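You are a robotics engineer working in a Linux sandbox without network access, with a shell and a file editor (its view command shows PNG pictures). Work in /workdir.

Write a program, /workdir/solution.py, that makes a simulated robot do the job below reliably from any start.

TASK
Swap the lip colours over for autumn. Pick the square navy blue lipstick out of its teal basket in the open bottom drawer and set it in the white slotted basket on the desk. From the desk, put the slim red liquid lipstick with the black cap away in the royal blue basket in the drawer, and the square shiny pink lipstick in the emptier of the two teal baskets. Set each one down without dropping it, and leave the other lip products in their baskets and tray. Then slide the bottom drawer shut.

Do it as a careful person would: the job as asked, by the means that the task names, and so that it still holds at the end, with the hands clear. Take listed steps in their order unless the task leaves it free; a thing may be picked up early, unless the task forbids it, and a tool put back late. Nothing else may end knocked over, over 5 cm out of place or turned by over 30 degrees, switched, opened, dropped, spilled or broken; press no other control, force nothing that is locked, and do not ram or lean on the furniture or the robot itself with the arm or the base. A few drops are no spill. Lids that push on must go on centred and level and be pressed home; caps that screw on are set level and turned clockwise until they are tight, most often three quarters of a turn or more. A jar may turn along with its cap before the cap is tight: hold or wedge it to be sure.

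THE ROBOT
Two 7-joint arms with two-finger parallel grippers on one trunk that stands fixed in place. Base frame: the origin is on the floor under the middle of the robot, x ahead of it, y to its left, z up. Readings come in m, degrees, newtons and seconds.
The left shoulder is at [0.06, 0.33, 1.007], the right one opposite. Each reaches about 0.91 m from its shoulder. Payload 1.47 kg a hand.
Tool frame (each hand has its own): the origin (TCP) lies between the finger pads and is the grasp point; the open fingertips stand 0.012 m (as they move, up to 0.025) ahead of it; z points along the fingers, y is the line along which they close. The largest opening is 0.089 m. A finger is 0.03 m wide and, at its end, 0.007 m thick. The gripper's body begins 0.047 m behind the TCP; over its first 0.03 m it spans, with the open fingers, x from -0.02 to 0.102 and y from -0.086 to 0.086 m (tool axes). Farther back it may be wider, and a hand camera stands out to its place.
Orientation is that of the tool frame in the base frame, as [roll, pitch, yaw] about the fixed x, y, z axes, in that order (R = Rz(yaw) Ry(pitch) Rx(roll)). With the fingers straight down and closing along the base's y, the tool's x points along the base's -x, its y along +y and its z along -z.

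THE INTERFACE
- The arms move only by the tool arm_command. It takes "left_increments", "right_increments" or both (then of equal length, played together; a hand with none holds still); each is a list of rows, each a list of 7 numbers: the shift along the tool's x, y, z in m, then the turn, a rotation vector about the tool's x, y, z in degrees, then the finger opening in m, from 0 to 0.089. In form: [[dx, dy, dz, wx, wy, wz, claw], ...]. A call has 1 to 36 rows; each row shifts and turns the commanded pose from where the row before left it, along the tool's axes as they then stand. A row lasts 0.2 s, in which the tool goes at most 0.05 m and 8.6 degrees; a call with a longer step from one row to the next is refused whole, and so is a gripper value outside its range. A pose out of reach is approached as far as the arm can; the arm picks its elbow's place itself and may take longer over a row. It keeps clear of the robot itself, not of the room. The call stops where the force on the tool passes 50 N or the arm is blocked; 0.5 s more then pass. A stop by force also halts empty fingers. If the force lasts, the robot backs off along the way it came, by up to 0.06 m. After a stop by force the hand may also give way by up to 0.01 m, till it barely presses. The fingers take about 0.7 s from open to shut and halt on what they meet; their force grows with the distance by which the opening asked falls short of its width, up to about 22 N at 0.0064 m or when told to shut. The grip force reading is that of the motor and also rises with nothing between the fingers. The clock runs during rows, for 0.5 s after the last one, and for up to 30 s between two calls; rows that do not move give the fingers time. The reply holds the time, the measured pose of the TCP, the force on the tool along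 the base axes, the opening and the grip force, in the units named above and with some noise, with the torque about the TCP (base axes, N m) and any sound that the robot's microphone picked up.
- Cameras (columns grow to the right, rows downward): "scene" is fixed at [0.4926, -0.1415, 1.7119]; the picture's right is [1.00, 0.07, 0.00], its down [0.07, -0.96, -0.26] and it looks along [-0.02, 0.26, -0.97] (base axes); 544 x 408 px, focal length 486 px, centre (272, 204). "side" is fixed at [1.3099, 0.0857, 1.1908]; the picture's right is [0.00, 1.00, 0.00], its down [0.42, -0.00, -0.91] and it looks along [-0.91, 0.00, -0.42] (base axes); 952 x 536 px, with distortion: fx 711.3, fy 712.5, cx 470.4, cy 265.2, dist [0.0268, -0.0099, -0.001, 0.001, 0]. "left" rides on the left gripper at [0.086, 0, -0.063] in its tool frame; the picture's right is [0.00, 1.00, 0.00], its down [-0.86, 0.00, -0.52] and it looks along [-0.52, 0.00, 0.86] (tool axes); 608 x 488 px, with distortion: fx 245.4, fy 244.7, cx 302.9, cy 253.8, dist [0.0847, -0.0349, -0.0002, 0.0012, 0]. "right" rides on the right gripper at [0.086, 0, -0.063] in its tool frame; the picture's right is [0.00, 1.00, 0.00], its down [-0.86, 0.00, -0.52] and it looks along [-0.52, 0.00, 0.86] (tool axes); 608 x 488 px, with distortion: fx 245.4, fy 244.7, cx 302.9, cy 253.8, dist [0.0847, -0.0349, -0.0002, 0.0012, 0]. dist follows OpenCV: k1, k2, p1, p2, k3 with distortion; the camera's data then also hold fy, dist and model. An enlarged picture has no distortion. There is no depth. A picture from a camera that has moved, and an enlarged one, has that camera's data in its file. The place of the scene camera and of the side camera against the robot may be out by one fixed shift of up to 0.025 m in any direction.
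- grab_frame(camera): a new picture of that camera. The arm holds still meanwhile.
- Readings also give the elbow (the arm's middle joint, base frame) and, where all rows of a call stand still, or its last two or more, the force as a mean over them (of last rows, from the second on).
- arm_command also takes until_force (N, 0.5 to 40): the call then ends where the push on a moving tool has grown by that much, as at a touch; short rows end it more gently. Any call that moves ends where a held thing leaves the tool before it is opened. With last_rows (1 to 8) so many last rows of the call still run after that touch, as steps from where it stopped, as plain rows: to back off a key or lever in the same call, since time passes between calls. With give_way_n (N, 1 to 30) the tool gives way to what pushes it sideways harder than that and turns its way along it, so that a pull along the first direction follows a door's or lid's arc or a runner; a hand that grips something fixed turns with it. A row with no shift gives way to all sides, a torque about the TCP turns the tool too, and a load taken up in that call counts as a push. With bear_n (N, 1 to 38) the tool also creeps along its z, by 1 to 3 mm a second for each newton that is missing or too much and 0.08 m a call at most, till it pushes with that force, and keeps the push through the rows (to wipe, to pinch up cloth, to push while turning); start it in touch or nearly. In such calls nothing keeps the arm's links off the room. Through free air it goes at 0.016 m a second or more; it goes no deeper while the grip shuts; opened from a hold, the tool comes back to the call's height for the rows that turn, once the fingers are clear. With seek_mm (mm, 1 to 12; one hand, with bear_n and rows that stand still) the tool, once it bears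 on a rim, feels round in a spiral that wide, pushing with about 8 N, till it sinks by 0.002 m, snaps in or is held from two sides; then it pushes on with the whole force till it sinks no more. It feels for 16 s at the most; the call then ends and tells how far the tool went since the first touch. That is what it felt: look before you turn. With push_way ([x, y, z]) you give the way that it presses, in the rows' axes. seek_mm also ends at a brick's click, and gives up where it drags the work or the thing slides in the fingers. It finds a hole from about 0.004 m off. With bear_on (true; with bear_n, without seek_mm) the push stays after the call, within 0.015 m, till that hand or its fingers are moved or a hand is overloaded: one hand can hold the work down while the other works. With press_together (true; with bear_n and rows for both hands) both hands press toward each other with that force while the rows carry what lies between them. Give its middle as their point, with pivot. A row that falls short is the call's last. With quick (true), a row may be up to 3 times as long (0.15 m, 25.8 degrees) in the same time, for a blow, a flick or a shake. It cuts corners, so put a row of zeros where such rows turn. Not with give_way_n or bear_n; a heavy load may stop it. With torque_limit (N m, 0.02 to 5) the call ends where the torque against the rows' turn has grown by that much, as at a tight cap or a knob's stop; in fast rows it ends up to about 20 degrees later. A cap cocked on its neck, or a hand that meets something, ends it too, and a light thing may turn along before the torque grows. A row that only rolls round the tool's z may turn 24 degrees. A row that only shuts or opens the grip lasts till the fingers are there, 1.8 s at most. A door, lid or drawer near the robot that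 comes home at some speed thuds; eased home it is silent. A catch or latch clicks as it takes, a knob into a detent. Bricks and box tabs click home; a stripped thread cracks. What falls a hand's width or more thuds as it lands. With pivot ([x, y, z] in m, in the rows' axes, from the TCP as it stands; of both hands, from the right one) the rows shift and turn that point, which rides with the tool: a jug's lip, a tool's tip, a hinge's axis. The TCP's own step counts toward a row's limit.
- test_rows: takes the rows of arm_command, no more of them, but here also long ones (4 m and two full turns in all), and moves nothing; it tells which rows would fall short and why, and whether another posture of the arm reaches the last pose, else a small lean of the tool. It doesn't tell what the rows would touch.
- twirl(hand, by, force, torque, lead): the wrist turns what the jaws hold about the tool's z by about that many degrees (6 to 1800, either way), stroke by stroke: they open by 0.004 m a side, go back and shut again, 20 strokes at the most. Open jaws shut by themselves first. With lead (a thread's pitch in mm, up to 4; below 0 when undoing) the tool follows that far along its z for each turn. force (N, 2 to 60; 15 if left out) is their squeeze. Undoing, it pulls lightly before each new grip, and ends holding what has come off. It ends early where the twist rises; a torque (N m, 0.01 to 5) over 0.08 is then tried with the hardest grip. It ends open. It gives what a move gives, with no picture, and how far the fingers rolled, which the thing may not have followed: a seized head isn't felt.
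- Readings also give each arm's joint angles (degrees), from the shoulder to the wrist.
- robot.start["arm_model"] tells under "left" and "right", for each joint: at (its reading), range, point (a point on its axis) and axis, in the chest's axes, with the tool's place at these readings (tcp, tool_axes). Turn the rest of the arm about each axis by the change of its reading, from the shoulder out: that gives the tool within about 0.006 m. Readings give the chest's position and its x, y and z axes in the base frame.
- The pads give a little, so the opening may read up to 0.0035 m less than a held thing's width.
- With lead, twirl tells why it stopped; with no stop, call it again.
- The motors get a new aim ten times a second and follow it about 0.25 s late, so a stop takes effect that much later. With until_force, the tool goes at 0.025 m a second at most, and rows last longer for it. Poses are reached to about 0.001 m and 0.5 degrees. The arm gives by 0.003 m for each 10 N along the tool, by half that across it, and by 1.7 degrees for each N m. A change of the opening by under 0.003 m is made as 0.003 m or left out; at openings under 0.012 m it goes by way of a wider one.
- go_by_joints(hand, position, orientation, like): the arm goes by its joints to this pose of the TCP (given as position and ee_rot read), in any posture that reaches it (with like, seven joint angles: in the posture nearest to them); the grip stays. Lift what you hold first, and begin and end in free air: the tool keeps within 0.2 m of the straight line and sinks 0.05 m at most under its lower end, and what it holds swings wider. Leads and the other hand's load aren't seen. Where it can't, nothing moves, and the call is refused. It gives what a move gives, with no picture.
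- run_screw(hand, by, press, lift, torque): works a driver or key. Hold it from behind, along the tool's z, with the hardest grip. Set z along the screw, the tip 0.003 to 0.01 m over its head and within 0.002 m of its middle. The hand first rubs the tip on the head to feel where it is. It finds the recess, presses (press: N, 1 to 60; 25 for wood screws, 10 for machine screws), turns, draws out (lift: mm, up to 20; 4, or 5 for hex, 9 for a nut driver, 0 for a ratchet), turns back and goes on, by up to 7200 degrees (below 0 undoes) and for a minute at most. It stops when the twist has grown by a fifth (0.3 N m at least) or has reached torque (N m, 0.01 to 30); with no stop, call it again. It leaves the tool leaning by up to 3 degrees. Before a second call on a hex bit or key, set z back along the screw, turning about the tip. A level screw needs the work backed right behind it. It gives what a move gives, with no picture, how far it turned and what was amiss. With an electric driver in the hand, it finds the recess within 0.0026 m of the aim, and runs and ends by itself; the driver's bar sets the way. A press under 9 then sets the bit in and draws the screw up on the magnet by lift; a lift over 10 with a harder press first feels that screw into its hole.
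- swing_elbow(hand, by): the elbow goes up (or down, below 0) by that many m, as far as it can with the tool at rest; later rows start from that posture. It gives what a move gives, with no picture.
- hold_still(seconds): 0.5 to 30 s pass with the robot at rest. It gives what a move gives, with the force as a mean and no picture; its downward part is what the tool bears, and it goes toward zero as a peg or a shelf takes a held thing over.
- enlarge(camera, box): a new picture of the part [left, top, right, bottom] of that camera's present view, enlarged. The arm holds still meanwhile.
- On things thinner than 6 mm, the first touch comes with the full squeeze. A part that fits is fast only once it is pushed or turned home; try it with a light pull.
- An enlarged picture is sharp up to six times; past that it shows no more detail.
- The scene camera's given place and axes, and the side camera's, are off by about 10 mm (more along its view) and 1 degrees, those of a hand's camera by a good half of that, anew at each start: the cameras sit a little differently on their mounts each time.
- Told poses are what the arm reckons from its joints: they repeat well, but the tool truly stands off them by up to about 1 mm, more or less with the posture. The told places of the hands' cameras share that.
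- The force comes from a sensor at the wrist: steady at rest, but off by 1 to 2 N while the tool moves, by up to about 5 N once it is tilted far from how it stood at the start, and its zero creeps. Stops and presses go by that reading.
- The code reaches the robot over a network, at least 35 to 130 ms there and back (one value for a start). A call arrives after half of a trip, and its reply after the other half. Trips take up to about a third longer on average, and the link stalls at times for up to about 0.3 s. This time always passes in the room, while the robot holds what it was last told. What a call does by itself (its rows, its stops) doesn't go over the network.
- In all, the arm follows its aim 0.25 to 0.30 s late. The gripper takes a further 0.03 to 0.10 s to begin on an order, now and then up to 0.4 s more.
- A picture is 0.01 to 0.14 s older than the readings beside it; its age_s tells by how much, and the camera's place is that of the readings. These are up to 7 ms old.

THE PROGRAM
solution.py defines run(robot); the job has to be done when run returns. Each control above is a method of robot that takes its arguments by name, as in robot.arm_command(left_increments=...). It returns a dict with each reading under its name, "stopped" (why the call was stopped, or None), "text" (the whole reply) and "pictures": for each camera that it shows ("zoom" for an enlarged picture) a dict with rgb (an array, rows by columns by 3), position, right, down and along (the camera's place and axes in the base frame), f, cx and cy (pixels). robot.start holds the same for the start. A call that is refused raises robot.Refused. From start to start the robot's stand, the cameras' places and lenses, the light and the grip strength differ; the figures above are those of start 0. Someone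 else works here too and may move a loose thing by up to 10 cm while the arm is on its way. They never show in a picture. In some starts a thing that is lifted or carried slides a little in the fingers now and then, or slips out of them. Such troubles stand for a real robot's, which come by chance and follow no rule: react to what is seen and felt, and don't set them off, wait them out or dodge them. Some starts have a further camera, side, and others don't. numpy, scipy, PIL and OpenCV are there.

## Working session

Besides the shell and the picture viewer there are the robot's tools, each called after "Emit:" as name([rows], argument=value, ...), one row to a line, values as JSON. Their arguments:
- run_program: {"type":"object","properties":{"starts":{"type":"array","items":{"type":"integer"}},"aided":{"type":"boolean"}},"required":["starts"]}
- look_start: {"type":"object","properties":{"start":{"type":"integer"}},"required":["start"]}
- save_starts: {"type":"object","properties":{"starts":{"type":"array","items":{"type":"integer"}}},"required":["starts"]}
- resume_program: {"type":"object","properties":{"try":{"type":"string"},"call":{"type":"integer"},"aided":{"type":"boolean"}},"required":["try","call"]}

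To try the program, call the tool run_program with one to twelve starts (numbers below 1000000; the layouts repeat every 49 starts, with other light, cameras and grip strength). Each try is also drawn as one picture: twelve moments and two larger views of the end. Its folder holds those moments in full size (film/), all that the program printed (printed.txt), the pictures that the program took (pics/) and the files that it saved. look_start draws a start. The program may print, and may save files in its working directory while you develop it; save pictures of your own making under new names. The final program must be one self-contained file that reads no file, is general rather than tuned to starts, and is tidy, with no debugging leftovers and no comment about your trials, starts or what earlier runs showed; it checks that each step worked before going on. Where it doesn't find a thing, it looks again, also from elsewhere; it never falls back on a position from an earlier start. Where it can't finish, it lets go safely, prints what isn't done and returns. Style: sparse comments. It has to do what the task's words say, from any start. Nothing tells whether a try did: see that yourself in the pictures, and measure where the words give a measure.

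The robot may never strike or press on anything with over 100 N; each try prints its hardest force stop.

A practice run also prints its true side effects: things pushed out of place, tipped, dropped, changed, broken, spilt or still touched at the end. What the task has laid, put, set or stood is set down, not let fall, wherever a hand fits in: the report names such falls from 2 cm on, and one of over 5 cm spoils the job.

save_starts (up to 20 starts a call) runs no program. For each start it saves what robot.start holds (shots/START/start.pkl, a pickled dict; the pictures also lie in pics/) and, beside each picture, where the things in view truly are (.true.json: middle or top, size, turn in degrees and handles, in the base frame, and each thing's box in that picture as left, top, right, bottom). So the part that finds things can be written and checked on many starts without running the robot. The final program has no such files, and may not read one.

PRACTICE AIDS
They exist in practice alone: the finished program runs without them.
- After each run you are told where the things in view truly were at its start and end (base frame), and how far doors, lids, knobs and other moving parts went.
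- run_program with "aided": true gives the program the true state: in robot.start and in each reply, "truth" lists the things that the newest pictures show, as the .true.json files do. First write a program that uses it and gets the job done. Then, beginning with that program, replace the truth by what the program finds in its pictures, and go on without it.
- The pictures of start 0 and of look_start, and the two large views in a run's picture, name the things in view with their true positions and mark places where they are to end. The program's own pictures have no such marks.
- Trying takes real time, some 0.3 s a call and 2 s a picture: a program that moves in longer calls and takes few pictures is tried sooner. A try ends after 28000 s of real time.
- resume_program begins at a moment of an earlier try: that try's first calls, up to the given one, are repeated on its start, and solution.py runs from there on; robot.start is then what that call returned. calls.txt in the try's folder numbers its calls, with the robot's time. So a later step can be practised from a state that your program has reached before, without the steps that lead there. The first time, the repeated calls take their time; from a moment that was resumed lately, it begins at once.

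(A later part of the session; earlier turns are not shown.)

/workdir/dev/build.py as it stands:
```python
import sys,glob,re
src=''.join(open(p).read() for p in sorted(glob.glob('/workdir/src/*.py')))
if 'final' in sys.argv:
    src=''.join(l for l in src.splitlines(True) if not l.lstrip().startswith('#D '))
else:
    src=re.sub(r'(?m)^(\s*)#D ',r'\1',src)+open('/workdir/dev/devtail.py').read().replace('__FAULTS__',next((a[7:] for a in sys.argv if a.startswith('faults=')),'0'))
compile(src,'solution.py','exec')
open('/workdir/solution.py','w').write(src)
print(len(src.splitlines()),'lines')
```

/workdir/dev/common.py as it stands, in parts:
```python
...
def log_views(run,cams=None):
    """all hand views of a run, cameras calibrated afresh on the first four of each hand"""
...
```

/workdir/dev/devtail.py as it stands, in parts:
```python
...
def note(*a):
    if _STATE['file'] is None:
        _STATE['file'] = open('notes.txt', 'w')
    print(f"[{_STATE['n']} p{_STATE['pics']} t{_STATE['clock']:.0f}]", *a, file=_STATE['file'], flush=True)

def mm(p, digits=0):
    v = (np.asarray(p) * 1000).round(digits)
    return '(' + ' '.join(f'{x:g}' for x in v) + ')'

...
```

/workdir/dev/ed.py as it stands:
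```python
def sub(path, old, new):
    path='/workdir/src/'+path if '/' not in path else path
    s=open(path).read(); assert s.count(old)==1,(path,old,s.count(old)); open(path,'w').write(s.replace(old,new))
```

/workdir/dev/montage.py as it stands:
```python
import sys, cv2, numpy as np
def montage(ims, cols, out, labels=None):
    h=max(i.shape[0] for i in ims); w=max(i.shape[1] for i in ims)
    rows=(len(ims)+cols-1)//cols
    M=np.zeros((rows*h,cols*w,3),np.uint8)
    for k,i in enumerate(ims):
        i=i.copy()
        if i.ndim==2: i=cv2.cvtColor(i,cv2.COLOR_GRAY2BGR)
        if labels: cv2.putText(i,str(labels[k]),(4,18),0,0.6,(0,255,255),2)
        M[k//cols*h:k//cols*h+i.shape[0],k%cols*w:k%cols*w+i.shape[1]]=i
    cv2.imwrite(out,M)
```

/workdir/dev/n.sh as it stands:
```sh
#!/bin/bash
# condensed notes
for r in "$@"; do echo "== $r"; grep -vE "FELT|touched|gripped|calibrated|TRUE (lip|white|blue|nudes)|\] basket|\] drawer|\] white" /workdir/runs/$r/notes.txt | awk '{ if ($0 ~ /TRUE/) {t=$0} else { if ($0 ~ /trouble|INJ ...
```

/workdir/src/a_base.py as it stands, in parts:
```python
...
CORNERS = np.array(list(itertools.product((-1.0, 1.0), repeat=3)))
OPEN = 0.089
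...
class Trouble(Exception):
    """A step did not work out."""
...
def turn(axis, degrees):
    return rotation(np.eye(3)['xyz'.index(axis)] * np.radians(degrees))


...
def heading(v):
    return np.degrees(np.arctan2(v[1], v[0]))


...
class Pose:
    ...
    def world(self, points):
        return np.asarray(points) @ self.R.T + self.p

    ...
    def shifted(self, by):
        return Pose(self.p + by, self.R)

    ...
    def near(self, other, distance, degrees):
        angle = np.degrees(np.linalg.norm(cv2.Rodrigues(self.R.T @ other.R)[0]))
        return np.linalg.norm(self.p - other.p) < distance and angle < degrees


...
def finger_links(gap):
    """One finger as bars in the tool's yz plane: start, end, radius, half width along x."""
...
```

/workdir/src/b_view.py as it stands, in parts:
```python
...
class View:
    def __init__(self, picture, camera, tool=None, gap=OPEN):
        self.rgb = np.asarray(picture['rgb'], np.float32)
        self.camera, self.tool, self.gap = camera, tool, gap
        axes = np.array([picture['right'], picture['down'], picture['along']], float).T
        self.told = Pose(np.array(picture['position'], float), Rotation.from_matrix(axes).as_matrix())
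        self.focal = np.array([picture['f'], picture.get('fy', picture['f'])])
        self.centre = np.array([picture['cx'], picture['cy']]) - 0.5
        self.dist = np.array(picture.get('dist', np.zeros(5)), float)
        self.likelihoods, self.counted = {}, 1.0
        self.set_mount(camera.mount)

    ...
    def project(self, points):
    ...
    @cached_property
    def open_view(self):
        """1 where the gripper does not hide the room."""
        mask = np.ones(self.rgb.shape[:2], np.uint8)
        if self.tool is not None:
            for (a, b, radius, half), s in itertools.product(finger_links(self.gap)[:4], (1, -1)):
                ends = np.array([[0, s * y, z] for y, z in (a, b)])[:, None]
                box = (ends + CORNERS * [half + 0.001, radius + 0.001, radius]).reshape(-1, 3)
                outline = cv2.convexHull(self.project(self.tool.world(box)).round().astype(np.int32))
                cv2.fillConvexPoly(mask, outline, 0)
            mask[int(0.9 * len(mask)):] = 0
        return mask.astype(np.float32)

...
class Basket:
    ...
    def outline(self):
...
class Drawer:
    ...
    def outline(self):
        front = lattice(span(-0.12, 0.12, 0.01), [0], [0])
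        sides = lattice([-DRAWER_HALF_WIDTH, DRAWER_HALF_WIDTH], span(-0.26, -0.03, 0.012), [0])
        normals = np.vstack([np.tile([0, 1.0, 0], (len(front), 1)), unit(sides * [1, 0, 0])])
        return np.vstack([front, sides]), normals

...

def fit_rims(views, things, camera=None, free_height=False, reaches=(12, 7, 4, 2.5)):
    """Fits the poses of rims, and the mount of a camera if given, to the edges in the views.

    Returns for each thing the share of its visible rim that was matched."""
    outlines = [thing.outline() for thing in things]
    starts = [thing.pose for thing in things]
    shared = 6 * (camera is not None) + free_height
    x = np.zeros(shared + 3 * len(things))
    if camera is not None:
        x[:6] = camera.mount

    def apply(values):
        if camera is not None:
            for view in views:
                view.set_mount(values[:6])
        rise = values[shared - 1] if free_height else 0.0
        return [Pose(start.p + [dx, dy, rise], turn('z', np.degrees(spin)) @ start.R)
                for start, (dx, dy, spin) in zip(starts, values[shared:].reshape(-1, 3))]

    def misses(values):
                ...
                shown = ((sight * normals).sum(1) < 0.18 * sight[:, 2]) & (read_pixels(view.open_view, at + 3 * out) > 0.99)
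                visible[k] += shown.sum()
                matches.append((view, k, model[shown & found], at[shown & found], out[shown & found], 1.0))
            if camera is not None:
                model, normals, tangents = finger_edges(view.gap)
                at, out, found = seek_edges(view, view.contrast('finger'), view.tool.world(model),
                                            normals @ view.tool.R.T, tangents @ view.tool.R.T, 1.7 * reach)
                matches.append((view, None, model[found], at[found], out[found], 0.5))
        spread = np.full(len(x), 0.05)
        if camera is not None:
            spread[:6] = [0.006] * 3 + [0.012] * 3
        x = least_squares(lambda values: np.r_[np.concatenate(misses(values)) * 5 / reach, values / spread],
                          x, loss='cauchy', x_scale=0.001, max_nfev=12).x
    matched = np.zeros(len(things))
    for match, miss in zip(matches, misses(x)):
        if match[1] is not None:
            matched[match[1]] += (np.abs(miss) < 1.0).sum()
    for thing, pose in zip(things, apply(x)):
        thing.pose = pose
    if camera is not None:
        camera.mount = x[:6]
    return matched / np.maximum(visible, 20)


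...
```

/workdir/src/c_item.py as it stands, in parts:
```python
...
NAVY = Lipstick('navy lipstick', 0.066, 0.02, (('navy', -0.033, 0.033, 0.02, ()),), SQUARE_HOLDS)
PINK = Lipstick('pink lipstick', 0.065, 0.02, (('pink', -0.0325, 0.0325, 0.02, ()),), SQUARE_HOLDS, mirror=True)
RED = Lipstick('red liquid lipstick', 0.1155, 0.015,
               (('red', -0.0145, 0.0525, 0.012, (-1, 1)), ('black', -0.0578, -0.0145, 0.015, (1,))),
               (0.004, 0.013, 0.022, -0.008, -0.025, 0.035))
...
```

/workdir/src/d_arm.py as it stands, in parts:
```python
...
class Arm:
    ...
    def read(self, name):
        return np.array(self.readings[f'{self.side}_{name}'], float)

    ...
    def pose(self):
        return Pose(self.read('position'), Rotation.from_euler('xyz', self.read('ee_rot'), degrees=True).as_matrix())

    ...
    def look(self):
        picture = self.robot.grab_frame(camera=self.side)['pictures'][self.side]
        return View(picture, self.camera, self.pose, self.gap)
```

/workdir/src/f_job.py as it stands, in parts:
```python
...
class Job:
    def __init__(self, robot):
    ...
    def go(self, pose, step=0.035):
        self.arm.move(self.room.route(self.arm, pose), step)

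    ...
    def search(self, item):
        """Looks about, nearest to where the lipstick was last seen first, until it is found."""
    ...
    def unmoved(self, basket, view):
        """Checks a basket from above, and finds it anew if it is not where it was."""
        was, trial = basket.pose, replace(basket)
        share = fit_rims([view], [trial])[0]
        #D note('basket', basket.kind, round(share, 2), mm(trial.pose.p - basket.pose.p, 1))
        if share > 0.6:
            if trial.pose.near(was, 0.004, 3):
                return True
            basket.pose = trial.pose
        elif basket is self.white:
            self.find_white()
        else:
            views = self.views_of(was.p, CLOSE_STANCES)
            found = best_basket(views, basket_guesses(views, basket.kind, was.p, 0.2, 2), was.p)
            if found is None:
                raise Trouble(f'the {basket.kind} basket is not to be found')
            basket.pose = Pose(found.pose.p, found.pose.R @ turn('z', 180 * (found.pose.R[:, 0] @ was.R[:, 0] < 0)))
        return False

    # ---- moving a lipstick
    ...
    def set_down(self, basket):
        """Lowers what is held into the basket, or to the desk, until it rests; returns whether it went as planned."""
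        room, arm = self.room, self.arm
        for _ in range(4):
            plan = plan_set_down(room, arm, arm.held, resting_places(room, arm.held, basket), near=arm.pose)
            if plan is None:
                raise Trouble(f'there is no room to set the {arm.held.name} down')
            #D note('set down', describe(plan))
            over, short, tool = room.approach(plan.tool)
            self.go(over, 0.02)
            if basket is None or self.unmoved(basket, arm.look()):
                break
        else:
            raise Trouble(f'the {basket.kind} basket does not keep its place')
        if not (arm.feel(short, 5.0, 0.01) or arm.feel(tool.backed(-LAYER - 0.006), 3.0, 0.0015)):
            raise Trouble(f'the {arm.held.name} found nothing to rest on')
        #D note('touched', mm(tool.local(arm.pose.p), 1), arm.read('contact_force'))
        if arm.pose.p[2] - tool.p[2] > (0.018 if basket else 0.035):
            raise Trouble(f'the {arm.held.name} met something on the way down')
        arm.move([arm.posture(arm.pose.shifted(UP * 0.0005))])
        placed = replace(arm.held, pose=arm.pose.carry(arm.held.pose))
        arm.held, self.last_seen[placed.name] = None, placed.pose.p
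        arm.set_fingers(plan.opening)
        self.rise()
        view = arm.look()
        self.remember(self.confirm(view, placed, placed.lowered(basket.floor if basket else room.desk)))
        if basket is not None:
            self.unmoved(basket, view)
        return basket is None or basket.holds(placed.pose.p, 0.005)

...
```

```bash
cd /workdir/dev && cat pics.py common.py | head -120; python pics.py 012_start26 23 26 27 28
```

```text
import pickle,cv2,sys,numpy as np,glob
from montage import montage
def load(run):
    L=pickle.load(open(glob.glob(f'/workdir/runs/{run}')[0]+'/log.pkl','rb'))
    return [cv2.imdecode(list(r['pictures'].values())[0]['rgb'],1) for n,k,r in L if n in('grab_frame','enlarge')]
if __name__=='__main__':
    P=load(sys.argv[1]); idx=[int(a) for a in sys.argv[2:]]
    montage([P[k-1][20:420,60:548,::-1].copy() for k in idx],4 if len(idx)>6 else 3,'m1.png',idx)
import sys,time,pickle,glob,json,os
PARTS=sorted(glob.glob('/workdir/src/*.py'))
src=''.join(open(p).read() for p in PARTS)
open('/tmp/src_all.py','w').write(src)
exec(compile(src,'/tmp/src_all.py','exec'))
np.set_printoptions(precision=1,suppress=True,linewidth=190)
def euler(a): return Rotation.from_euler('xyz',a,degrees=True).as_matrix()
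def mk(e,h,cam):
    l=e['last']; return View(e['pic'],cam,Pose(np.array(l[h+'_position']),euler(l[h+'_ee_rot'])),l[h+'_finger_gap'])
def load_log(run):
    L=pickle.load(open(glob.glob(f'/workdir/runs/{run}')[0]+'/log.pkl','rb'))
    for n,k,r in L:
        if n!='state':
            r['pictures']={c:dict(p,rgb=cv2.imdecode(p['rgb'],1)) for c,p in r['pictures'].items()}
    return L
def log_views(run,cams=None):
    """all hand views of a run, cameras calibrated afresh on the first four of each hand"""
    L=load_log(run); rd={}; cams={'left':Camera(),'right':Camera()}; V=[]
    for n,k,r in L:
        if n=='grab_frame' and k['camera'] in cams:
            a=Arm(None,k['camera'],rd); v=View(r['pictures'][a.side],cams[a.side],a.pose,a.gap); v.side=a.side; V.append(v)
        elif n!='state': rd.update(r)
    t,b=rough_baskets([View(p,Camera()) for p in L[0][2]['pictures'].values()])
    room=None
    for h,cam in cams.items():
        A=[v for v in V if v.side==h]
        if len(A)<4 or A[0].gap<0.08: continue
        W=A[:4]; c=t.copy(); c[2]=rim_height(W,c)
        for _ in range(3):
            B=basket_guesses(W,'teal',c,0.27,2)+basket_guesses(W,'blue',c,0.27,1)
            B.sort(key=lambda b:(b.kind!='teal',b.pose.p[0]))
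            if min(fit_rims(W,B,cam,True,(16,10,5,3,2.5)))>0.7: break
        desk=B[0].floor-0.01
        dr=find_drawer(W,B,desk); dr.travel=measure_travel(W,dr,desk)
        for v in A: v.set_mount(cam.mount)
        cam.cast=colour_cast(W,dr)
        cam.room=Room(desk,dr,B); room=room or cam.room
    D=np.array(min([(0.6,-0.083),(0.55,-0.183),(0.7,-0.183),(0.6,-0.183),(0.55,-0.233)],key=lambda d:np.hypot(*(room.drawer.pose.p[:2]-[0,.195]-d))))
    return V,room,np.r_[D,0]

def crop(v,item,colours,size=150,scale=2,extra=()):
    c=v.project(item.pose.p).round().astype(int); x0=int(np.clip(c[0]-size//2,0,608-size)); y0=int(np.clip(c[1]-size//2,0,488-size))
    im=v.rgb[y0:y0+size,x0:x0+size,::-1].astype(np.uint8)
    lk=np.zeros((size,size,3),np.uint8)
    for k,n in enumerate(colours): lk[...,2-k]=255*v.colour(n)[y0:y0+size,x0:x0+size]
    out=[cv2.resize(i,None,fx=scale,fy=scale,interpolation=cv2.INTER_NEAREST) for i in(im,lk)]
    for it,col in ((item,(255,255,255)),)+tuple((e,(0,255,255)) for e in extra):
        for _,cs,_ in it.patches(v.pose.p):
            h=cv2.convexHull(((v.project(it.pose.world(cs))-[x0,y0]+.5)*scale).round().astype(np.int32)); cv2.polylines(out[1],[h],True,col,1)
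    return np.vstack(out)
def truths(D):
    return (replace(NAVY,pose=Pose(D+[-0.096,0.069,0.74],turn('z',73))),replace(RED,pose=Pose(D+[-0.09,0.3253,0.7275],turn('z',90))),replace(PINK,pose=Pose(D+[-0.02,0.343,0.7525],turn('z',0)),upright=True))
from montage import montage

_cache={}
def cached_views(run):
    f=f'/tmp/views_{run}.pkl'
    V,room,D=log_views(run)
    return V,room,D
```

View /workdir/dev/m1.png

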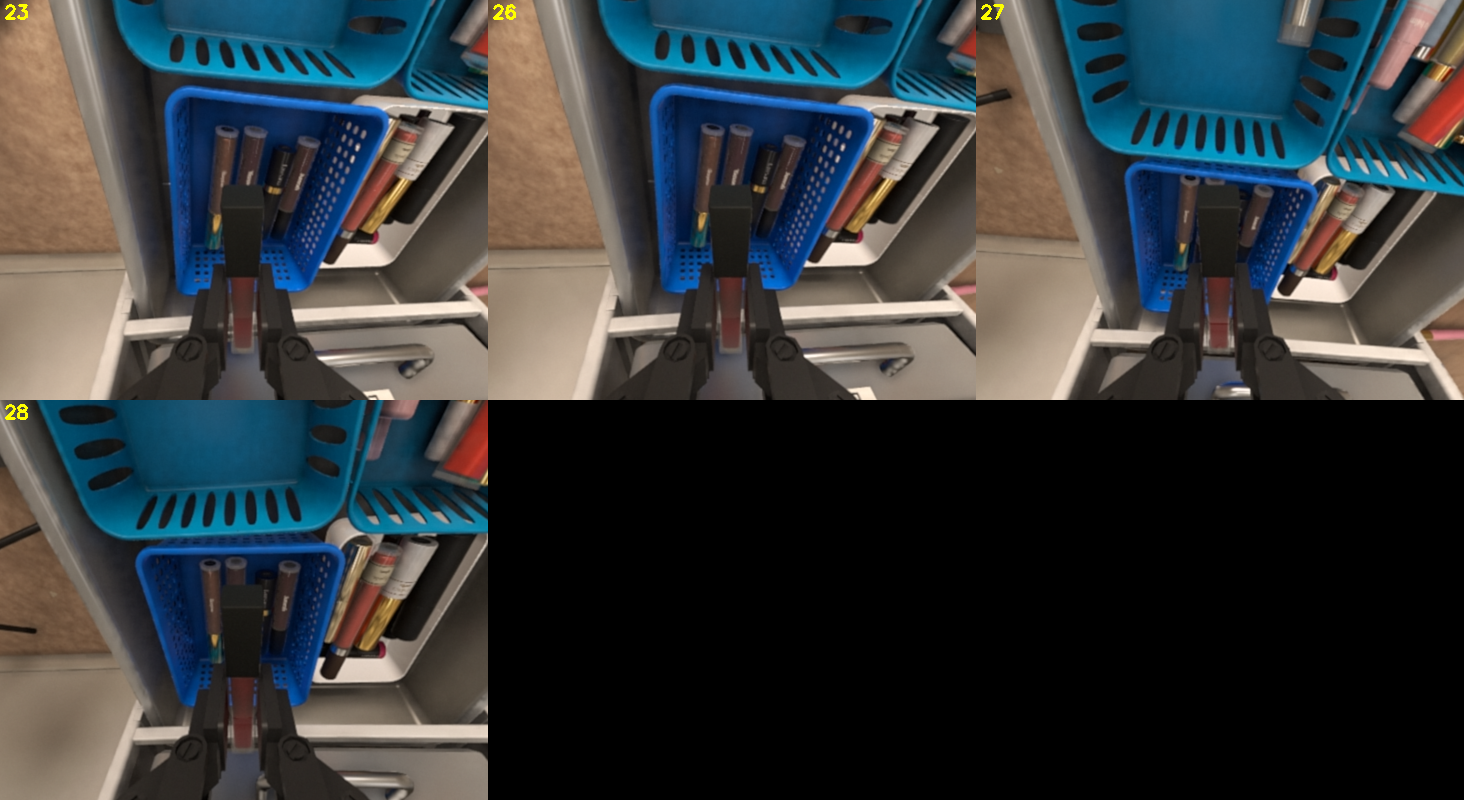

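```bash
cd /workdir && python - <<'EOF'
import sys
sys.path.insert(0,'dev')
from ed import sub
sub('b_view.py', '''    def __init__(self, picture, camera, tool=None, gap=OPEN):
        self.rgb = np.asarray(picture['rgb'], np.float32)
        self.camera, self.tool, self.gap = camera, tool, gap
''', '''    def __init__(self, picture, camera, tool=None, gap=OPEN, held=None):
        self.rgb = np.asarray(picture['rgb'], np.float32)
        self.camera, self.tool, self.gap, self.held = camera, tool, gap, held
''')
sub('b_view.py', '''        """1 where the gripper does not hide the room."""
        mask = np.ones(self.rgb.shape[:2], np.uint8)
        if self.tool is not None:
            for (a, b, radius, half), s in itertools.product(finger_links(self.gap)[:4], (1, -1)):
                ends = np.array([[0, s * y, z] for y, z in (a, b)])[:, None]
                box = (ends + CORNERS * [half + 0.001, radius + 0.001, radius]).reshape(-1, 3)
                outline''', '''        """1 where neither the gripper nor its load hides the room."""
        mask = np.ones(self.rgb.shape[:2], np.uint8)
        if self.tool is not None:
            boxes = [] if self.held is None else [self.held.pose.world(CORNERS * (self.held.half + 0.003))]
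            for (a, b, radius, half), s in itertools.product(finger_links(self.gap)[:4], (1, -1)):
                ends = np.array([[0, s * y, z] for y, z in (a, b)])[:, None]
                boxes.append((ends + CORNERS * [half + 0.001, radius + 0.001, radius]).reshape(-1, 3))
            for box in boxes:
                outline''')
sub('d_arm.py','return View(picture, self.camera, self.pose, self.gap)','return View(picture, self.camera, self.pose, self.gap, self.held)')
sub('f_job.py', '''        """Checks a basket from above, and finds it anew if it is not where it was."""
        was, trial = basket.pose, replace(basket)
        share = fit_rims([view], [trial])[0]
        #D note('basket', basket.kind, round(share, 2), mm(trial.pose.p - basket.pose.p, 1))
        if share > 0.6:
            if trial.pose.near(was, 0.004, 3):
                return True
            basket.pose = trial.pose
        elif basket is self.white:
''', '''        """Checks a basket from above; in doubt, finds it anew from two sides."""
        was, trial = basket.pose, replace(basket)
        share = fit_rims([view], [trial])[0]
        #D note('basket', basket.kind, round(share, 2), mm(trial.pose.p - basket.pose.p, 1))
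        if share > 0.6 and trial.pose.near(was, 0.004, 3):
            return True
        if basket is self.white:
''')
sub('f_job.py', '''            basket.pose = Pose(found.pose.p, found.pose.R @ turn('z', 180 * (found.pose.R[:, 0] @ was.R[:, 0] < 0)))
        return False
''', '''            basket.pose = found.pose
        basket.pose = Pose(basket.pose.p, basket.pose.R @ turn('z', 180 * (basket.pose.R[:, 0] @ was.R[:, 0] < 0)))
        #D note('basket anew', basket.kind, mm(basket.pose.p - was.p, 1))
        return basket.pose.near(was, 0.004, 3)
''')
sub('f_job.py', '''            raise Trouble(f'the {basket.kind} basket does not keep its place')
''', '''            raise Trouble(f'the {basket.kind} basket does not keep its place')
        if not arm.pose.near(over, 0.005, 3):
            self.go(over, 0.02)
''')
EOF
cat > dev/t20.py <<'EOF'
from common import *
import re
def check(run):
    V,room,D=log_views(run)
    notes=open(f'/workdir/runs/{run}/notes.txt').read().splitlines()
    hold=None; out=[]
    for l in notes:
        m=re.search(r'set down .*open ([\d.]+) hold \((\S+) (\S+) (\S+)\)',l)
        if m: hold=np.array([float(x) for x in m.groups()[1:]])/1000; w=float(m.group(1))-0.01
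        m=re.match(r'\[\d+ p(\d+) t\d+\] basket (blue|teal) (.*)',l)
        if m:
            v=V[int(m.group(1))-1]; b=room.baskets[2 if m.group(2)=='blue' else 0]
            if v.gap<0.022:
                it=RED if w<0.017 else replace(PINK,upright=True)
                R=v.tool.R.T@turn('z',heading(v.tool.R[:,0]))
                v.held=replace(it,pose=Pose(hold,R)); v.__dict__.pop('open_view',None)
            t=replace(b); s=fit_rims([v],[t])[0]
            out.append(f"{v.side[0]} p{m.group(1)} {m.group(2)} held={v.held is not None} was {m.group(3)} now {s:.2f} {((t.pose.p-b.pose.p)*1000).round(1)[:2]}")
    print(run); print('\n'.join(out[:int(os.environ.get('N',8))]))
for r in sys.argv[1:]: check(r)
EOF
cd dev && python t20.py 012_start26 012_start24 012_start23 012_start25; ls ../runs | tr '\n' ' '
```

```text
012_start26
r p23 blue held=True was 0.4 (2 31 0) now 0.36 [ 2. 31.]
r p26 blue held=True was 0.91 (0.7 40.4 0) now 0.53 [ 2.  31.4]
r p27 blue held=True was 0.67 (-0.4 -15.3 0) now 0.45 [  1.3 -18.5]
r p28 blue held=True was 0.5 (-0 5.2 0) now 0.90 [ 1.8 31.5]
r p34 blue held=True was 0.51 (0.6 30.4 0) now 0.56 [ 2.  31.1]
r p37 blue held=True was 0.7 (0.9 28.6 0) now 0.40 [ 2.1 37. ]
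r p38 blue held=True was 0.7 (-3.9 -73 0) now 0.90 [ 1.9 42.4]
012_start24
l p19 blue held=True was 0.8 (-0.6 -0.1 0) now 0.89 [-0.6 -0.1]
l p20 blue held=False was 0.77 (-0.9 -0.1 0) now 0.77 [-0.9 -0.1]
l p26 teal held=True was 0.67 (0.5 -0.2 0) now 0.73 [ 0.5 -0.2]
l p27 teal held=False was 0.69 (0.5 0 0) now 0.69 [0.5 0. ]
012_start23
l p17 blue held=True was 0.91 (0 0.1 0) now 1.00 [0.  0.1]
l p18 blue held=False was 1.0 (-0.2 0.9 0) now 1.00 [-0.2  0.9]
l p24 teal held=True was 0.94 (0.4 0.1 0) now 1.00 [0.4 0.1]
l p25 teal held=False was 1.0 (0.6 0.2 0) now 1.00 [0.6 0.2]
012_start25
l p17 blue held=True was 0.83 (-0.3 1.4 0) now 1.00 [-0.3  1.3]
l p18 blue held=False was 1.0 (-0.4 0.8 0) now 1.00 [-0.4  0.8]
l p22 teal held=True was 0.75 (-0.9 0.8 0) now 0.83 [-0.9  0.8]
l p23 teal held=False was 0.78 (-1.2 1.2 0) now 0.78 [-1.2  1.2]
004_start0 005_start0 005_start1 005_start11 005_start2 005_start3 005_start7 006_start0 007_start1 007_start11 007_start2 007_start3 008_start2 008_start3 008_start4 008_start5 008_start6 008_start7 009_start10 009_start12 009_start13 009_start14 009_start15 009_start16 009_start17 009_start18 009_start8 009_start9 010_start20417 010_start305522 010_start640128 010_start731 010_start88003 010_start9150 011_start19 011_start20 011_start21 011_start22 012_start23 012_start24 012_start25 012_start26 
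```

```bash
cd /workdir/dev && cat > t21.py <<'EOF'
from common import *
V,room,D=log_views('012_start26')
ims=[]
for k in (23,28,24,25):
    v=V[k-1]; b=room.baskets[2]; t=replace(b); s=fit_rims([v],[t])[0]
    im=v.rgb[...,::-1].astype(np.uint8).copy(); im=cv2.resize(im,None,fx=2,fy=2)
    for th,col in ((b,(0,255,255)),(t,(0,0,255))):
        pts,n=th.outline(); P=th.pose.world(pts); N=n@th.pose.R.T; sight=v.pose.p-P
        sh=(sight*N).sum(1)<0.18*sight[:,2]
        for p,o in zip(v.project(P),sh): cv2.circle(im,tuple(((p+.5)*2).round().astype(int)),3,col,-1 if o else 1)
    ims.append(im[100:800,250:950,::-1].copy()); print(k,s,(t.pose.p-b.pose.p)*1000,v.pose.p*1000,v.camera.mount*1000)
montage(ims,2,'m1.png',[23,28,24,25])
EOF
python t21.py
```

```text
23 0.34285714285714286 [ 2. 31.  0.] [ 600.  -143.   913.8] [  0.    0.7 -11.8  -4.1  -1.1   3.3]
28 0.8181818181818182 [ 1.8 31.5  0. ] [ 648.4 -114.5  915.4] [  0.    0.7 -11.8  -4.1  -1.1   3.3]
24 0.7666666666666667 [1.7 0.4 0. ] [ 723.  -107.8  986. ] [  0.    0.7 -11.8  -4.1  -1.1   3.3]
25 0.8666666666666667 [1.6 0.6 0. ] [ 563.2 -125.5  986.9] [  0.    0.7 -11.8  -4.1  -1.1   3.3]
```

View /workdir/dev/m1.png

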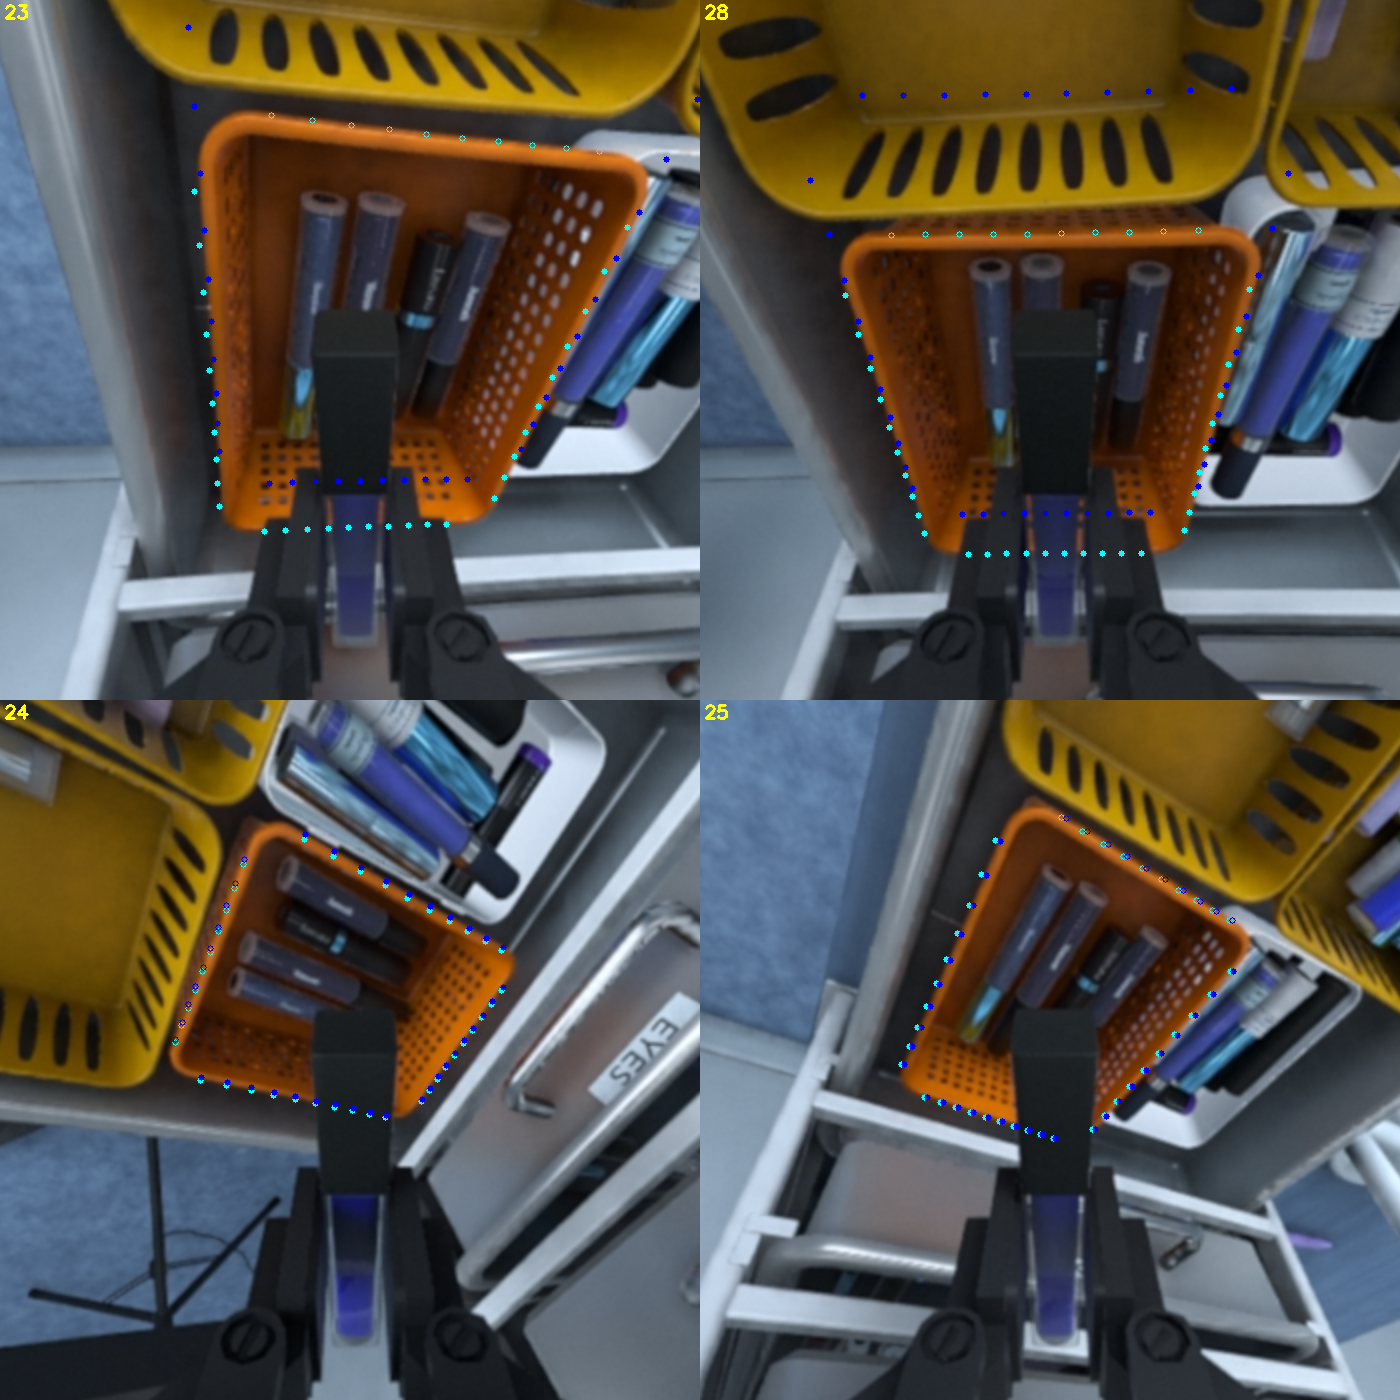

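```bash
cd /workdir && python - <<'EOF'
import sys
sys.path.insert(0,'dev')
from ed import sub
sub('b_view.py', 'def fit_rims(views, things, camera=None, free_height=False, reaches=(12, 7, 4, 2.5)):', 'def fit_rims(views, things, camera=None, free_height=False, reaches=(12, 7, 4, 2.5), slack=0.05):')
sub('b_view.py', '''        spread = np.full(len(x), 0.05)
        if camera is not None:
            spread[:6] = [0.006] * 3 + [0.012] * 3
''', '''''')
sub('b_view.py', '''    if camera is not None:
        x[:6] = camera.mount

''', '''    spread = np.r_[np.full(shared, 0.05), np.tile([slack, slack, 0.05], len(things))]
    if camera is not None:
        x[:6], spread[:6] = camera.mount, [0.006] * 3 + [0.012] * 3

''')
sub('f_job.py','share = fit_rims([view], [trial])[0]','share = fit_rims([view], [trial], slack=0.002)[0]')
EOF
cd dev && sed -i 's/s=fit_rims(\[v\],\[t\])/s=fit_rims([v],[t],slack=float(os.environ.get("S",0.002)))/' t20.py && python t20.py 012_start26 012_start24 009_start10 009_start12 009_start13 009_start14 010_start731 010_start9150 010_start88003
```

```text
012_start26
r p23 blue held=True was 0.4 (2 31 0) now 0.85 [ 1.5 -0. ]
r p26 blue held=True was 0.91 (0.7 40.4 0) now 1.00 [ 1.5 -0. ]
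r p27 blue held=True was 0.67 (-0.4 -15.3 0) now 0.85 [ 1.1 -0. ]
r p28 blue held=True was 0.5 (-0 5.2 0) now 0.95 [ 1.2 -0. ]
r p34 blue held=True was 0.51 (0.6 30.4 0) now 1.00 [ 1.5 -0. ]
r p37 blue held=True was 0.7 (0.9 28.6 0) now 0.85 [ 1.5 -0. ]
r p38 blue held=True was 0.7 (-3.9 -73 0) now 0.90 [ 1.3 -0. ]
012_start24
l p19 blue held=True was 0.8 (-0.6 -0.1 0) now 0.89 [-0.6 -0.1]
l p20 blue held=False was 0.77 (-0.9 -0.1 0) now 0.77 [-0.8 -0.1]
l p26 teal held=True was 0.67 (0.5 -0.2 0) now 0.73 [ 0.5 -0.2]
l p27 teal held=False was 0.69 (0.5 0 0) now 0.69 [0.5 0. ]
009_start10
r p20 blue held=True was 0.88 (-1.1 2.2 0) now 0.97 [-1.1  2.2]
l p26 teal held=True was 0.94 (-0.2 -0.7 0) now 1.00 [-0.2 -0.7]
009_start12
l p16 blue held=True was 0.91 (-0.9 0.3 0) now 1.00 [-0.9  0. ]
l p22 teal held=True was 0.97 (0.1 0 0) now 1.00 [0.1 0. ]
009_start13
r p20 blue held=True was 0.5 (1 -0 0) now 0.55 [ 1. -0.]
r p32 teal held=True was 0.59 (0.9 -1 0) now 0.65 [ 0.9 -1. ]
009_start14
l p16 blue held=True was 0.88 (-0.5 -0 0) now 1.00 [-0.5  0.1]
l p24 teal held=True was 0.97 (-0.7 -0.6 0) now 1.00 [-0.7 -0.6]
010_start731
l p16 blue held=True was 0.91 (0.1 -2.8 0) now 1.00 [ 0.2 -0. ]
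l p22 teal held=True was 0.94 (-0.5 -0 0) now 1.00 [-0.5 -0.1]
010_start9150
r p20 blue held=True was 0.57 (1.4 -0 0) now 0.75 [ 0.8 -0. ]
r p26 teal held=True was 0.62 (-0.2 1.2 0) now 0.66 [-0.2  0.1]
010_start88003
l p16 blue held=True was 0.87 (-0.1 0.1 0) now 1.00 [-0.1  0. ]
l p22 teal held=True was 0.91 (-0.2 -0.1 0) now 0.97 [-0.2 -0.1]
```

```bash
cd /workdir && python - <<'EOF'
import sys
sys.path.insert(0,'dev')
from ed import sub
sub('b_view.py', '(np.abs(miss) < 1.0).sum()', '(np.abs(miss) < 0.4 * reaches[-1]).sum()')
sub('f_job.py','share = fit_rims([view], [trial], slack=0.002)[0]','share = fit_rims([view], [trial], reaches=(12, 7, 4), slack=0.002)[0]')
EOF
cat > dev/t22.py <<'EOF'
from common import *
import re
rng=np.random.default_rng(0)
def ok(v,b):
    t=replace(b); s=fit_rims([v],[t],reaches=(12,7,4),slack=0.002)[0]
    return s, s>0.6 and t.pose.near(b.pose,0.004,3)
def check(run):
    V,room,D=log_views(run)
    notes=open(f'/workdir/runs/{run}/notes.txt').read().splitlines()
    hold=None; out=[]; white=None
    for l in notes:
        m=re.search(r'set down .*open ([\d.]+) hold \((\S+) (\S+) (\S+)\)',l)
        if m: hold=np.array([float(x) for x in m.groups()[1:]])/1000; w=float(m.group(1))-0.01
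        m=re.search(r'\] white \((\S+) (\S+) (\S+)\)',l)
        if m and white is None: white=Basket('white',Pose(np.array([float(x) for x in m.groups()])/1000,turn('z',90)))
        m=re.match(r'\[\d+ p(\d+) t\d+\] basket (blue|teal|white) (.*)',l)
        if m:
            v=V[int(m.group(1))-1]; b={'blue':room.baskets[2],'teal':room.baskets[0],'white':white}[m.group(2)]
            if v.gap>0.022: continue
            it={'blue':RED,'teal':replace(PINK,upright=True),'white':NAVY}[m.group(2)]
            R=v.tool.R.T@turn('z',heading(v.tool.R[:,0]))
            v.held=replace(it,pose=Pose(hold,R)); v.__dict__.pop('open_view',None)
            s,o=ok(v,b); false=[]
            for _ in range(40):
                a=rng.uniform(0,6.28); d=rng.uniform(0.008,0.1)*np.array([np.cos(a),np.sin(a),0])
                if ok(v,replace(b,pose=b.pose.shifted(d)))[1]: false.append(tuple((d[:2]*1000).round()))
            out.append(f"{v.side[0]} {m.group(2)} {s:.2f} {o} {false or ''}")
    print(run,' | '.join(out[:3]))
for r in sys.argv[1:]: check(r)
EOF
cd dev && python t22.py 009_start10 009_start12 009_start13 009_start14 009_start15 009_start16 009_start17 009_start18 009_start8 009_start9 010_start731 010_start9150 010_start88003 010_start20417 010_start305522 010_start640128 2>&1 | sed 's/np.float64//g'
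```

```text
Traceback (most recent call last):
  File "/workdir/dev/t22.py", line 29, in <module>
    for r in sys.argv[1:]: check(r)
                           ~~~~~^^^
  File "/workdir/dev/t22.py", line 23, in check
    s,o=ok(v,b); false=[]
        ~~^^^^^
  File "/workdir/dev/t22.py", line 5, in ok
    t=replace(b); s=fit_rims([v],[t],reaches=(12,7,4),slack=0.002)[0]
TypeError: replace() should be called on dataclass instances
```

```bash
cd /workdir/dev && grep -h "white" ../runs/009_start10/notes.txt ../runs/010_start731/notes.txt | head; sed -i "s/    hold=None; out=\[\]; white=None/    hold=None; out=[]; white=Basket('white',Pose(D+[0.12,0.383,room.desk+0.0555],turn('z',90)))/" t22.py && python t22.py 009_start10 009_start12 009_start13 009_start14 009_start15 009_start16 009_start17 009_start18 009_start8 009_start9 010_start731 010_start9150 010_start88003 010_start20417 010_start305522 010_start640128 2>&1 | sed 's/np.float64//g'
```

```text
[10 p4 t16]    TRUE white basket (820 200 748) -90.0 0 
[13 p6 t20] white [('(820 200 776)', np.float64(1.0)), ('(737 408 776)', np.float64(0.21))]
[24 p10 t48] basket white 1.0 (-0 -0.6 0)
[13 p6 t22] white [('(719 199 775)', np.float64(1.0))]
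[24 p10 t52] basket white 0.94 (0.5 0.5 0)
009_start10 l white 1.00 True  | r blue 1.00 True [((-2.0), (-9.0))] | l teal 1.00 True [((-16.0), (-2.0)), ((-23.0), (1.0))]
009_start12 l white 1.00 True  | l blue 1.00 True [((-0.0), (-16.0))] | l teal 1.00 True [((-1.0), (22.0)), ((3.0), (15.0))]
009_start13 l white 1.00 True  | r blue 1.00 True [((4.0), (-9.0)), ((-0.0), (-23.0))] | r teal 0.97 True 
009_start14 l white 1.00 True  | l blue 1.00 True [((1.0), (-15.0)), ((2.0), (11.0)), ((0.0), (10.0))] | l teal 1.00 True [((-16.0), (-0.0)), ((-26.0), (23.0))]
009_start15 l white 1.00 True [((-2.0), (15.0))] | l blue 1.00 True [((-1.0), (-33.0))] | l teal 1.00 True 
009_start16 l white 1.00 True [((-14.0), (-4.0))] | l blue 1.00 True [((2.0), (-40.0)), ((1.0), (16.0)), ((1.0), (8.0)), ((0.0), (12.0)), ((2.0), (24.0))] | l teal 0.97 True [((-2.0), (21.0))]
009_start17 l white 1.00 True  | r blue 1.00 True 
009_start18 l white 1.00 True [((-18.0), (1.0))] | l blue 1.00 True [((0.0), (35.0))] | l teal 1.00 True [((0.0), (38.0))]
009_start8 l white 1.00 True [((-1.0), (17.0))] | l blue 0.90 True [((2.0), (12.0)), ((-2.0), (-12.0))] | l teal 1.00 True 
009_start9 l white 1.00 True [((-12.0), (-4.0))] | r blue 1.00 True  | r teal 1.00 True [((12.0), (0.0))]
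010_start731 l white 1.00 True  | l blue 1.00 True [((-0.0), (11.0))] | l teal 1.00 True [((-16.0), (-3.0)), ((-15.0), (3.0))]
010_start9150 l white 1.00 True  | r blue 1.00 True [((-0.0), (8.0))] | r teal 0.88 True 
010_start88003 l white 1.00 True  | l blue 1.00 True [((0.0), (-51.0)), ((2.0), (-13.0)), ((3.0), (11.0))] | l teal 1.00 True [((2.0), (-10.0))]
010_start20417 l white 1.00 True  | l blue 1.00 True [((0.0), (9.0)), ((-2.0), (19.0)), ((1.0), (26.0))] | l teal 1.00 True 
010_start305522 l white 1.00 True [((-9.0), (-0.0))] | l blue 1.00 True [((0.0), (26.0)), ((1.0), (-44.0)), ((3.0), (8.0)), ((1.0), (31.0))] | l teal 1.00 True [((-1.0), (45.0)), ((-3.0), (-10.0))]
010_start640128 l white 1.00 True  | l blue 1.00 True [((1.0), (-11.0)), ((-2.0), (-12.0))] | l teal 1.00 True 
```

```bash
cd /workdir && sed -i 's/if share > 0.6 and trial.pose.near/if share > 0.8 and trial.pose.near/' src/f_job.py && cd dev && sed -i 's/s>0.6 and/s>0.8 and/' t22.py && python t22.py 009_start10 009_start12 009_start13 009_start14 009_start15 009_start16 009_start17 009_start18 009_start8 009_start9 010_start731 010_start9150 010_start88003 010_start20417 010_start305522 010_start640128 2>&1 | sed 's/np.float64//g'; cd ..; python dev/build.py faults=100; dev/n.sh 012_start23 012_start25 | grep -v TRUE | cut -c1-130
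```

```text
009_start10 l white 1.00 True  | r blue 1.00 True [((-2.0), (-9.0))] | l teal 1.00 True 
009_start12 l white 1.00 True  | l blue 1.00 True [((-0.0), (-16.0))] | l teal 1.00 True [((-1.0), (22.0))]
009_start13 l white 1.00 True  | r blue 1.00 True [((4.0), (-9.0))] | r teal 0.97 True 
009_start14 l white 1.00 True  | l blue 1.00 True [((1.0), (-15.0)), ((2.0), (11.0)), ((0.0), (10.0))] | l teal 1.00 True 
009_start15 l white 1.00 True  | l blue 1.00 True  | l teal 1.00 True 
009_start16 l white 1.00 True [((-14.0), (-4.0))] | l blue 1.00 True [((1.0), (16.0)), ((1.0), (8.0)), ((0.0), (12.0))] | l teal 0.97 True [((-2.0), (21.0))]
009_start17 l white 1.00 True  | r blue 1.00 True 
009_start18 l white 1.00 True  | l blue 1.00 True  | l teal 1.00 True 
009_start8 l white 1.00 True  | l blue 0.90 True  | l teal 1.00 True 
009_start9 l white 1.00 True  | r blue 1.00 True  | r teal 1.00 True 
010_start731 l white 1.00 True  | l blue 1.00 True [((-0.0), (11.0))] | l teal 1.00 True [((-16.0), (-3.0)), ((-15.0), (3.0))]
010_start9150 l white 1.00 True  | r blue 1.00 True [((-0.0), (8.0))] | r teal 0.88 True 
010_start88003 l white 1.00 True  | l blue 1.00 True [((2.0), (-13.0)), ((3.0), (11.0))] | l teal 1.00 True 
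010_start20417 l white 1.00 True  | l blue 1.00 True [((0.0), (9.0)), ((-2.0), (19.0))] | l teal 1.00 True 
010_start305522 l white 1.00 True [((-9.0), (-0.0))] | l blue 1.00 True [((3.0), (8.0))] | l teal 1.00 True 
010_start640128 l white 1.00 True  | l blue 1.00 True [((1.0), (-11.0)), ((-2.0), (-12.0))] | l teal 1.00 True 
1658 lines
== 012_start23
[13 p6 t22] INJECT white believed off by (-76 52 0)
[13 p6 t22] grip left cost 11.9 p (514 -91 761) lean [-10.  -7.] yaw -107 ext 0.554 open 0.030 hold (22 0 25)
[15 p7 t32] confirm L(503.3 -115 740.1) h72 q0.73 -> L(503.6 -113.5 740.1) h73 q0.83
[17 p8 t37] confirm L(503.6 -113.5 740.1) h73 q0.83 -> L(503.1 -112.5 740.1) h73 q0.83
[21 p8 t46] set down left cost 0.9 p (618 250 752) lean [10.  1.] yaw 6 ext 0.448 open 0.030 hold (22 0 24)
[27 p11 t57] recognise red liquid 8 ['L(509.1 137.6 727.6) h90 q0.72', 'L(509.1 137.6 727.6) h90 q0.72', 'L(509 175.8 727.6) h-90 
[27 p11 t57] recognise pink 42 ['U(579.5 158.9 752.6) h89 q0.52', 'U(579.5 158.9 752.6) h-1 q0.52', 'U(579.5 158.8 752.6) h-2 q0.5
[27 p11 t57] set down left cost 0.9 p (694 200 752) lean [10.  0.] yaw 0 ext 0.531 open 0.030 hold (22 0 24)
[35 p13 t77] confirm L(719 199.8 732.2) h180 q0.73 -> L(718.6 199.6 732.3) h-179 q0.80
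[35 p13 t77] INJECT red liquid believed off by (-13 63 0)
[35 p13 t77] grip left cost 3.0 p (503 216 747) lean [-5. -9.] yaw 63 ext 0.393 open 0.039 hold (-13 0 22)
[37 p14 t83] confirm L(495.7 200.9 727.6) h63 q0.72 -> L(509.1 137.9 727.6) h89 q0.84
[37 p14 t83] grip left cost 6.0 p (509 168 749) lean [ -0. -20.] yaw 89 ext 0.382 open 0.039 hold (-21 0 30)
[39 p15 t94] confirm L(509.1 137.9 727.6) h89 q0.84 -> L(509.5 139.2 727.6) h90 q0.95
[41 p16 t99] confirm L(509.5 139.2 727.6) h90 q0.95 -> L(509.2 143.1 727.6) h90 q0.88
[45 p16 t109] set down left cost 0.9 p (544 -217 777) lean [ -0. -20.] yaw 89 ext 0.596 open 0.025 hold (-21 0 30)
[53 p18 t127] confirm L(543 -247.5 754) h89 q0.84 -> L(549.1 -240.1 754) h88 q0.94
[53 p18 t127] INJECT pink believed off by (-58 13 0)
[53 p18 t127] grip left cost 0.2 p (521 172 765) lean [0. 0.] yaw 19 ext 0.411 open 0.044 hold (0 0 12)
[55 p19 t131] confirm U(521 171.9 752.6) h109 q0.52 -> U(407.2 94.4 752.6) h98 q0.00
[55 p19 t131] trouble the pink is no longer there
[59 p21 t138] recognise pink 43 ['U(578.6 159.1 752.6) h15 q0.66', 'U(578.6 159.1 752.6) h15 q0.66', 'U(578.6 159.1 752.6) h105 q0
[59 p21 t138] grip left cost 0.2 p (579 159 765) lean [0. 0.] yaw -75 ext 0.470 open 0.044 hold (0 0 12)
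[61 p22 t142] confirm U(578.6 159.1 752.6) h15 q0.66 -> U(579.2 159.2 752.6) h11 q0.82
[63 p23 t146] confirm U(579.2 159.2 752.6) h11 q0.82 -> U(579.6 159.9 752.6) h6 q0.88
[66 p23 t154] set down left cost 0.5 p (523 -83 776) lean [0. 0.] yaw -89 ext 0.545 open 0.030 hold (-1 0 13)
[74 p25 t170] confirm U(523.8 -82.7 762.4) h1 q0.66 -> U(524.5 -83.7 762.6) h2 q0.93
[74 p25 t170] push right cost 4.4 p (503 26 771) lean [ 12. -42.] yaw 90 ext 0.586 open 0.000
[85 p25 t219] end; cpu 32
== 012_start25
[13 p6 t23] INJECT white believed off by (29 -16 0)
[13 p6 t23] grip left cost 11.2 p (464 -104 763) lean [-16.  -5.] yaw -106 ext 0.552 open 0.030 hold (10 0 25)
[15 p7 t33] confirm L(454.4 -116.2 740.5) h72 q0.68 -> L(454.4 -113 740.5) h75 q0.69
[17 p8 t37] confirm L(454.4 -113 740.5) h75 q0.69 -> L(453.8 -111.8 740.5) h76 q0.75
[21 p8 t47] set down left cost 0.8 p (686 186 754) lean [10. -2.] yaw -12 ext 0.525 open 0.030 hold (10 0 24)
[27 p11 t58] recognise red liquid 8 ['L(460.2 140.2 728) h90 q0.65', 'L(460.2 140.2 728) h90 q0.65', 'L(460.2 179.5 728) h-90 q0.6
[27 p11 t58] recognise pink 84 ['U(530.6 159.1 753) h-4 q0.63', 'U(530.5 159 753) h87 q0.63', 'U(530.5 159.1 753) h-3 q0.63', 'U(5
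[27 p11 t58] set down left cost 0.8 p (656 199 754) lean [10.  0.] yaw 0 ext 0.494 open 0.030 hold (10 0 24)
[35 p13 t78] confirm L(670.3 199.5 733.9) h-180 q0.68 -> L(670.5 198.1 732.6) h-180 q0.68
[35 p13 t78] INJECT red liquid believed off by (-8 -15 0)
[35 p13 t78] grip left cost 3.6 p (454 133 748) lean [ -2. -10.] yaw 80 ext 0.355 open 0.039 hold (-4 0 21)
[37 p14 t87] confirm L(452.3 125.5 728) h80 q0.65 -> L(460.1 139.4 728) h90 q0.83
[37 p14 t87] grip left cost 5.4 p (460 169 749) lean [ -0. -20.] yaw 90 ext 0.333 open 0.039 hold (-21 -0 30)
[39 p15 t97] confirm L(460.1 139.4 728) h90 q0.83 -> L(460.3 138.8 728) h90 q0.83
[41 p16 t102] confirm L(460.3 138.8 728) h90 q0.83 -> L(460 142.2 728) h90 q0.87
[45 p16 t112] set down left cost 1.4 p (490 -217 777) lean [ -3. -20.] yaw 81 ext 0.567 open 0.025 hold (-21 -0 30)
[53 p18 t129] confirm L(485.5 -246.9 754) h81 q0.83 -> L(472.4 -248.6 738.1) h91 q0.97
[53 p18 t129] INJECT pink believed off by (5 18 0)
[53 p18 t129] grip left cost 0.3 p (535 177 766) lean [0. 0.] yaw -32 ext 0.424 open 0.044 hold (0 0 12)
[55 p19 t135] confirm U(535.5 176.9 753) h-32 q0.63 -> U(530.8 159.4 753) h-14 q0.83
[55 p19 t135] grip left cost 0.2 p (531 159 766) lean [0. 0.] yaw -104 ext 0.425 open 0.044 hold (0 0 12)
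[57 p20 t139] confirm U(530.8 159.4 753) h-14 q0.83 -> U(529.8 158.4 753) h-10 q0.72
[59 p21 t144] confirm U(529.8 158.4 753) h-10 q0.72 -> U(530 160 753) h-5 q0.84
[62 p21 t151] set down left cost 0.7 p (474 -83 776) lean [0. 0.] yaw -104 ext 0.509 open 0.030 hold (0 0 13)
[70 p23 t168] confirm U(474.4 -82.8 762.9) h-14 q0.83 -> U(471.1 -84.7 763.1) h-17 q0.64
[70 p23 t168] push right cost 4.0 p (454 26 771) lean [ 12. -42.] yaw 90 ext 0.558 open 0.000
[77 p23 t208]     heard thud
[81 p23 t219] end; cpu 32
```

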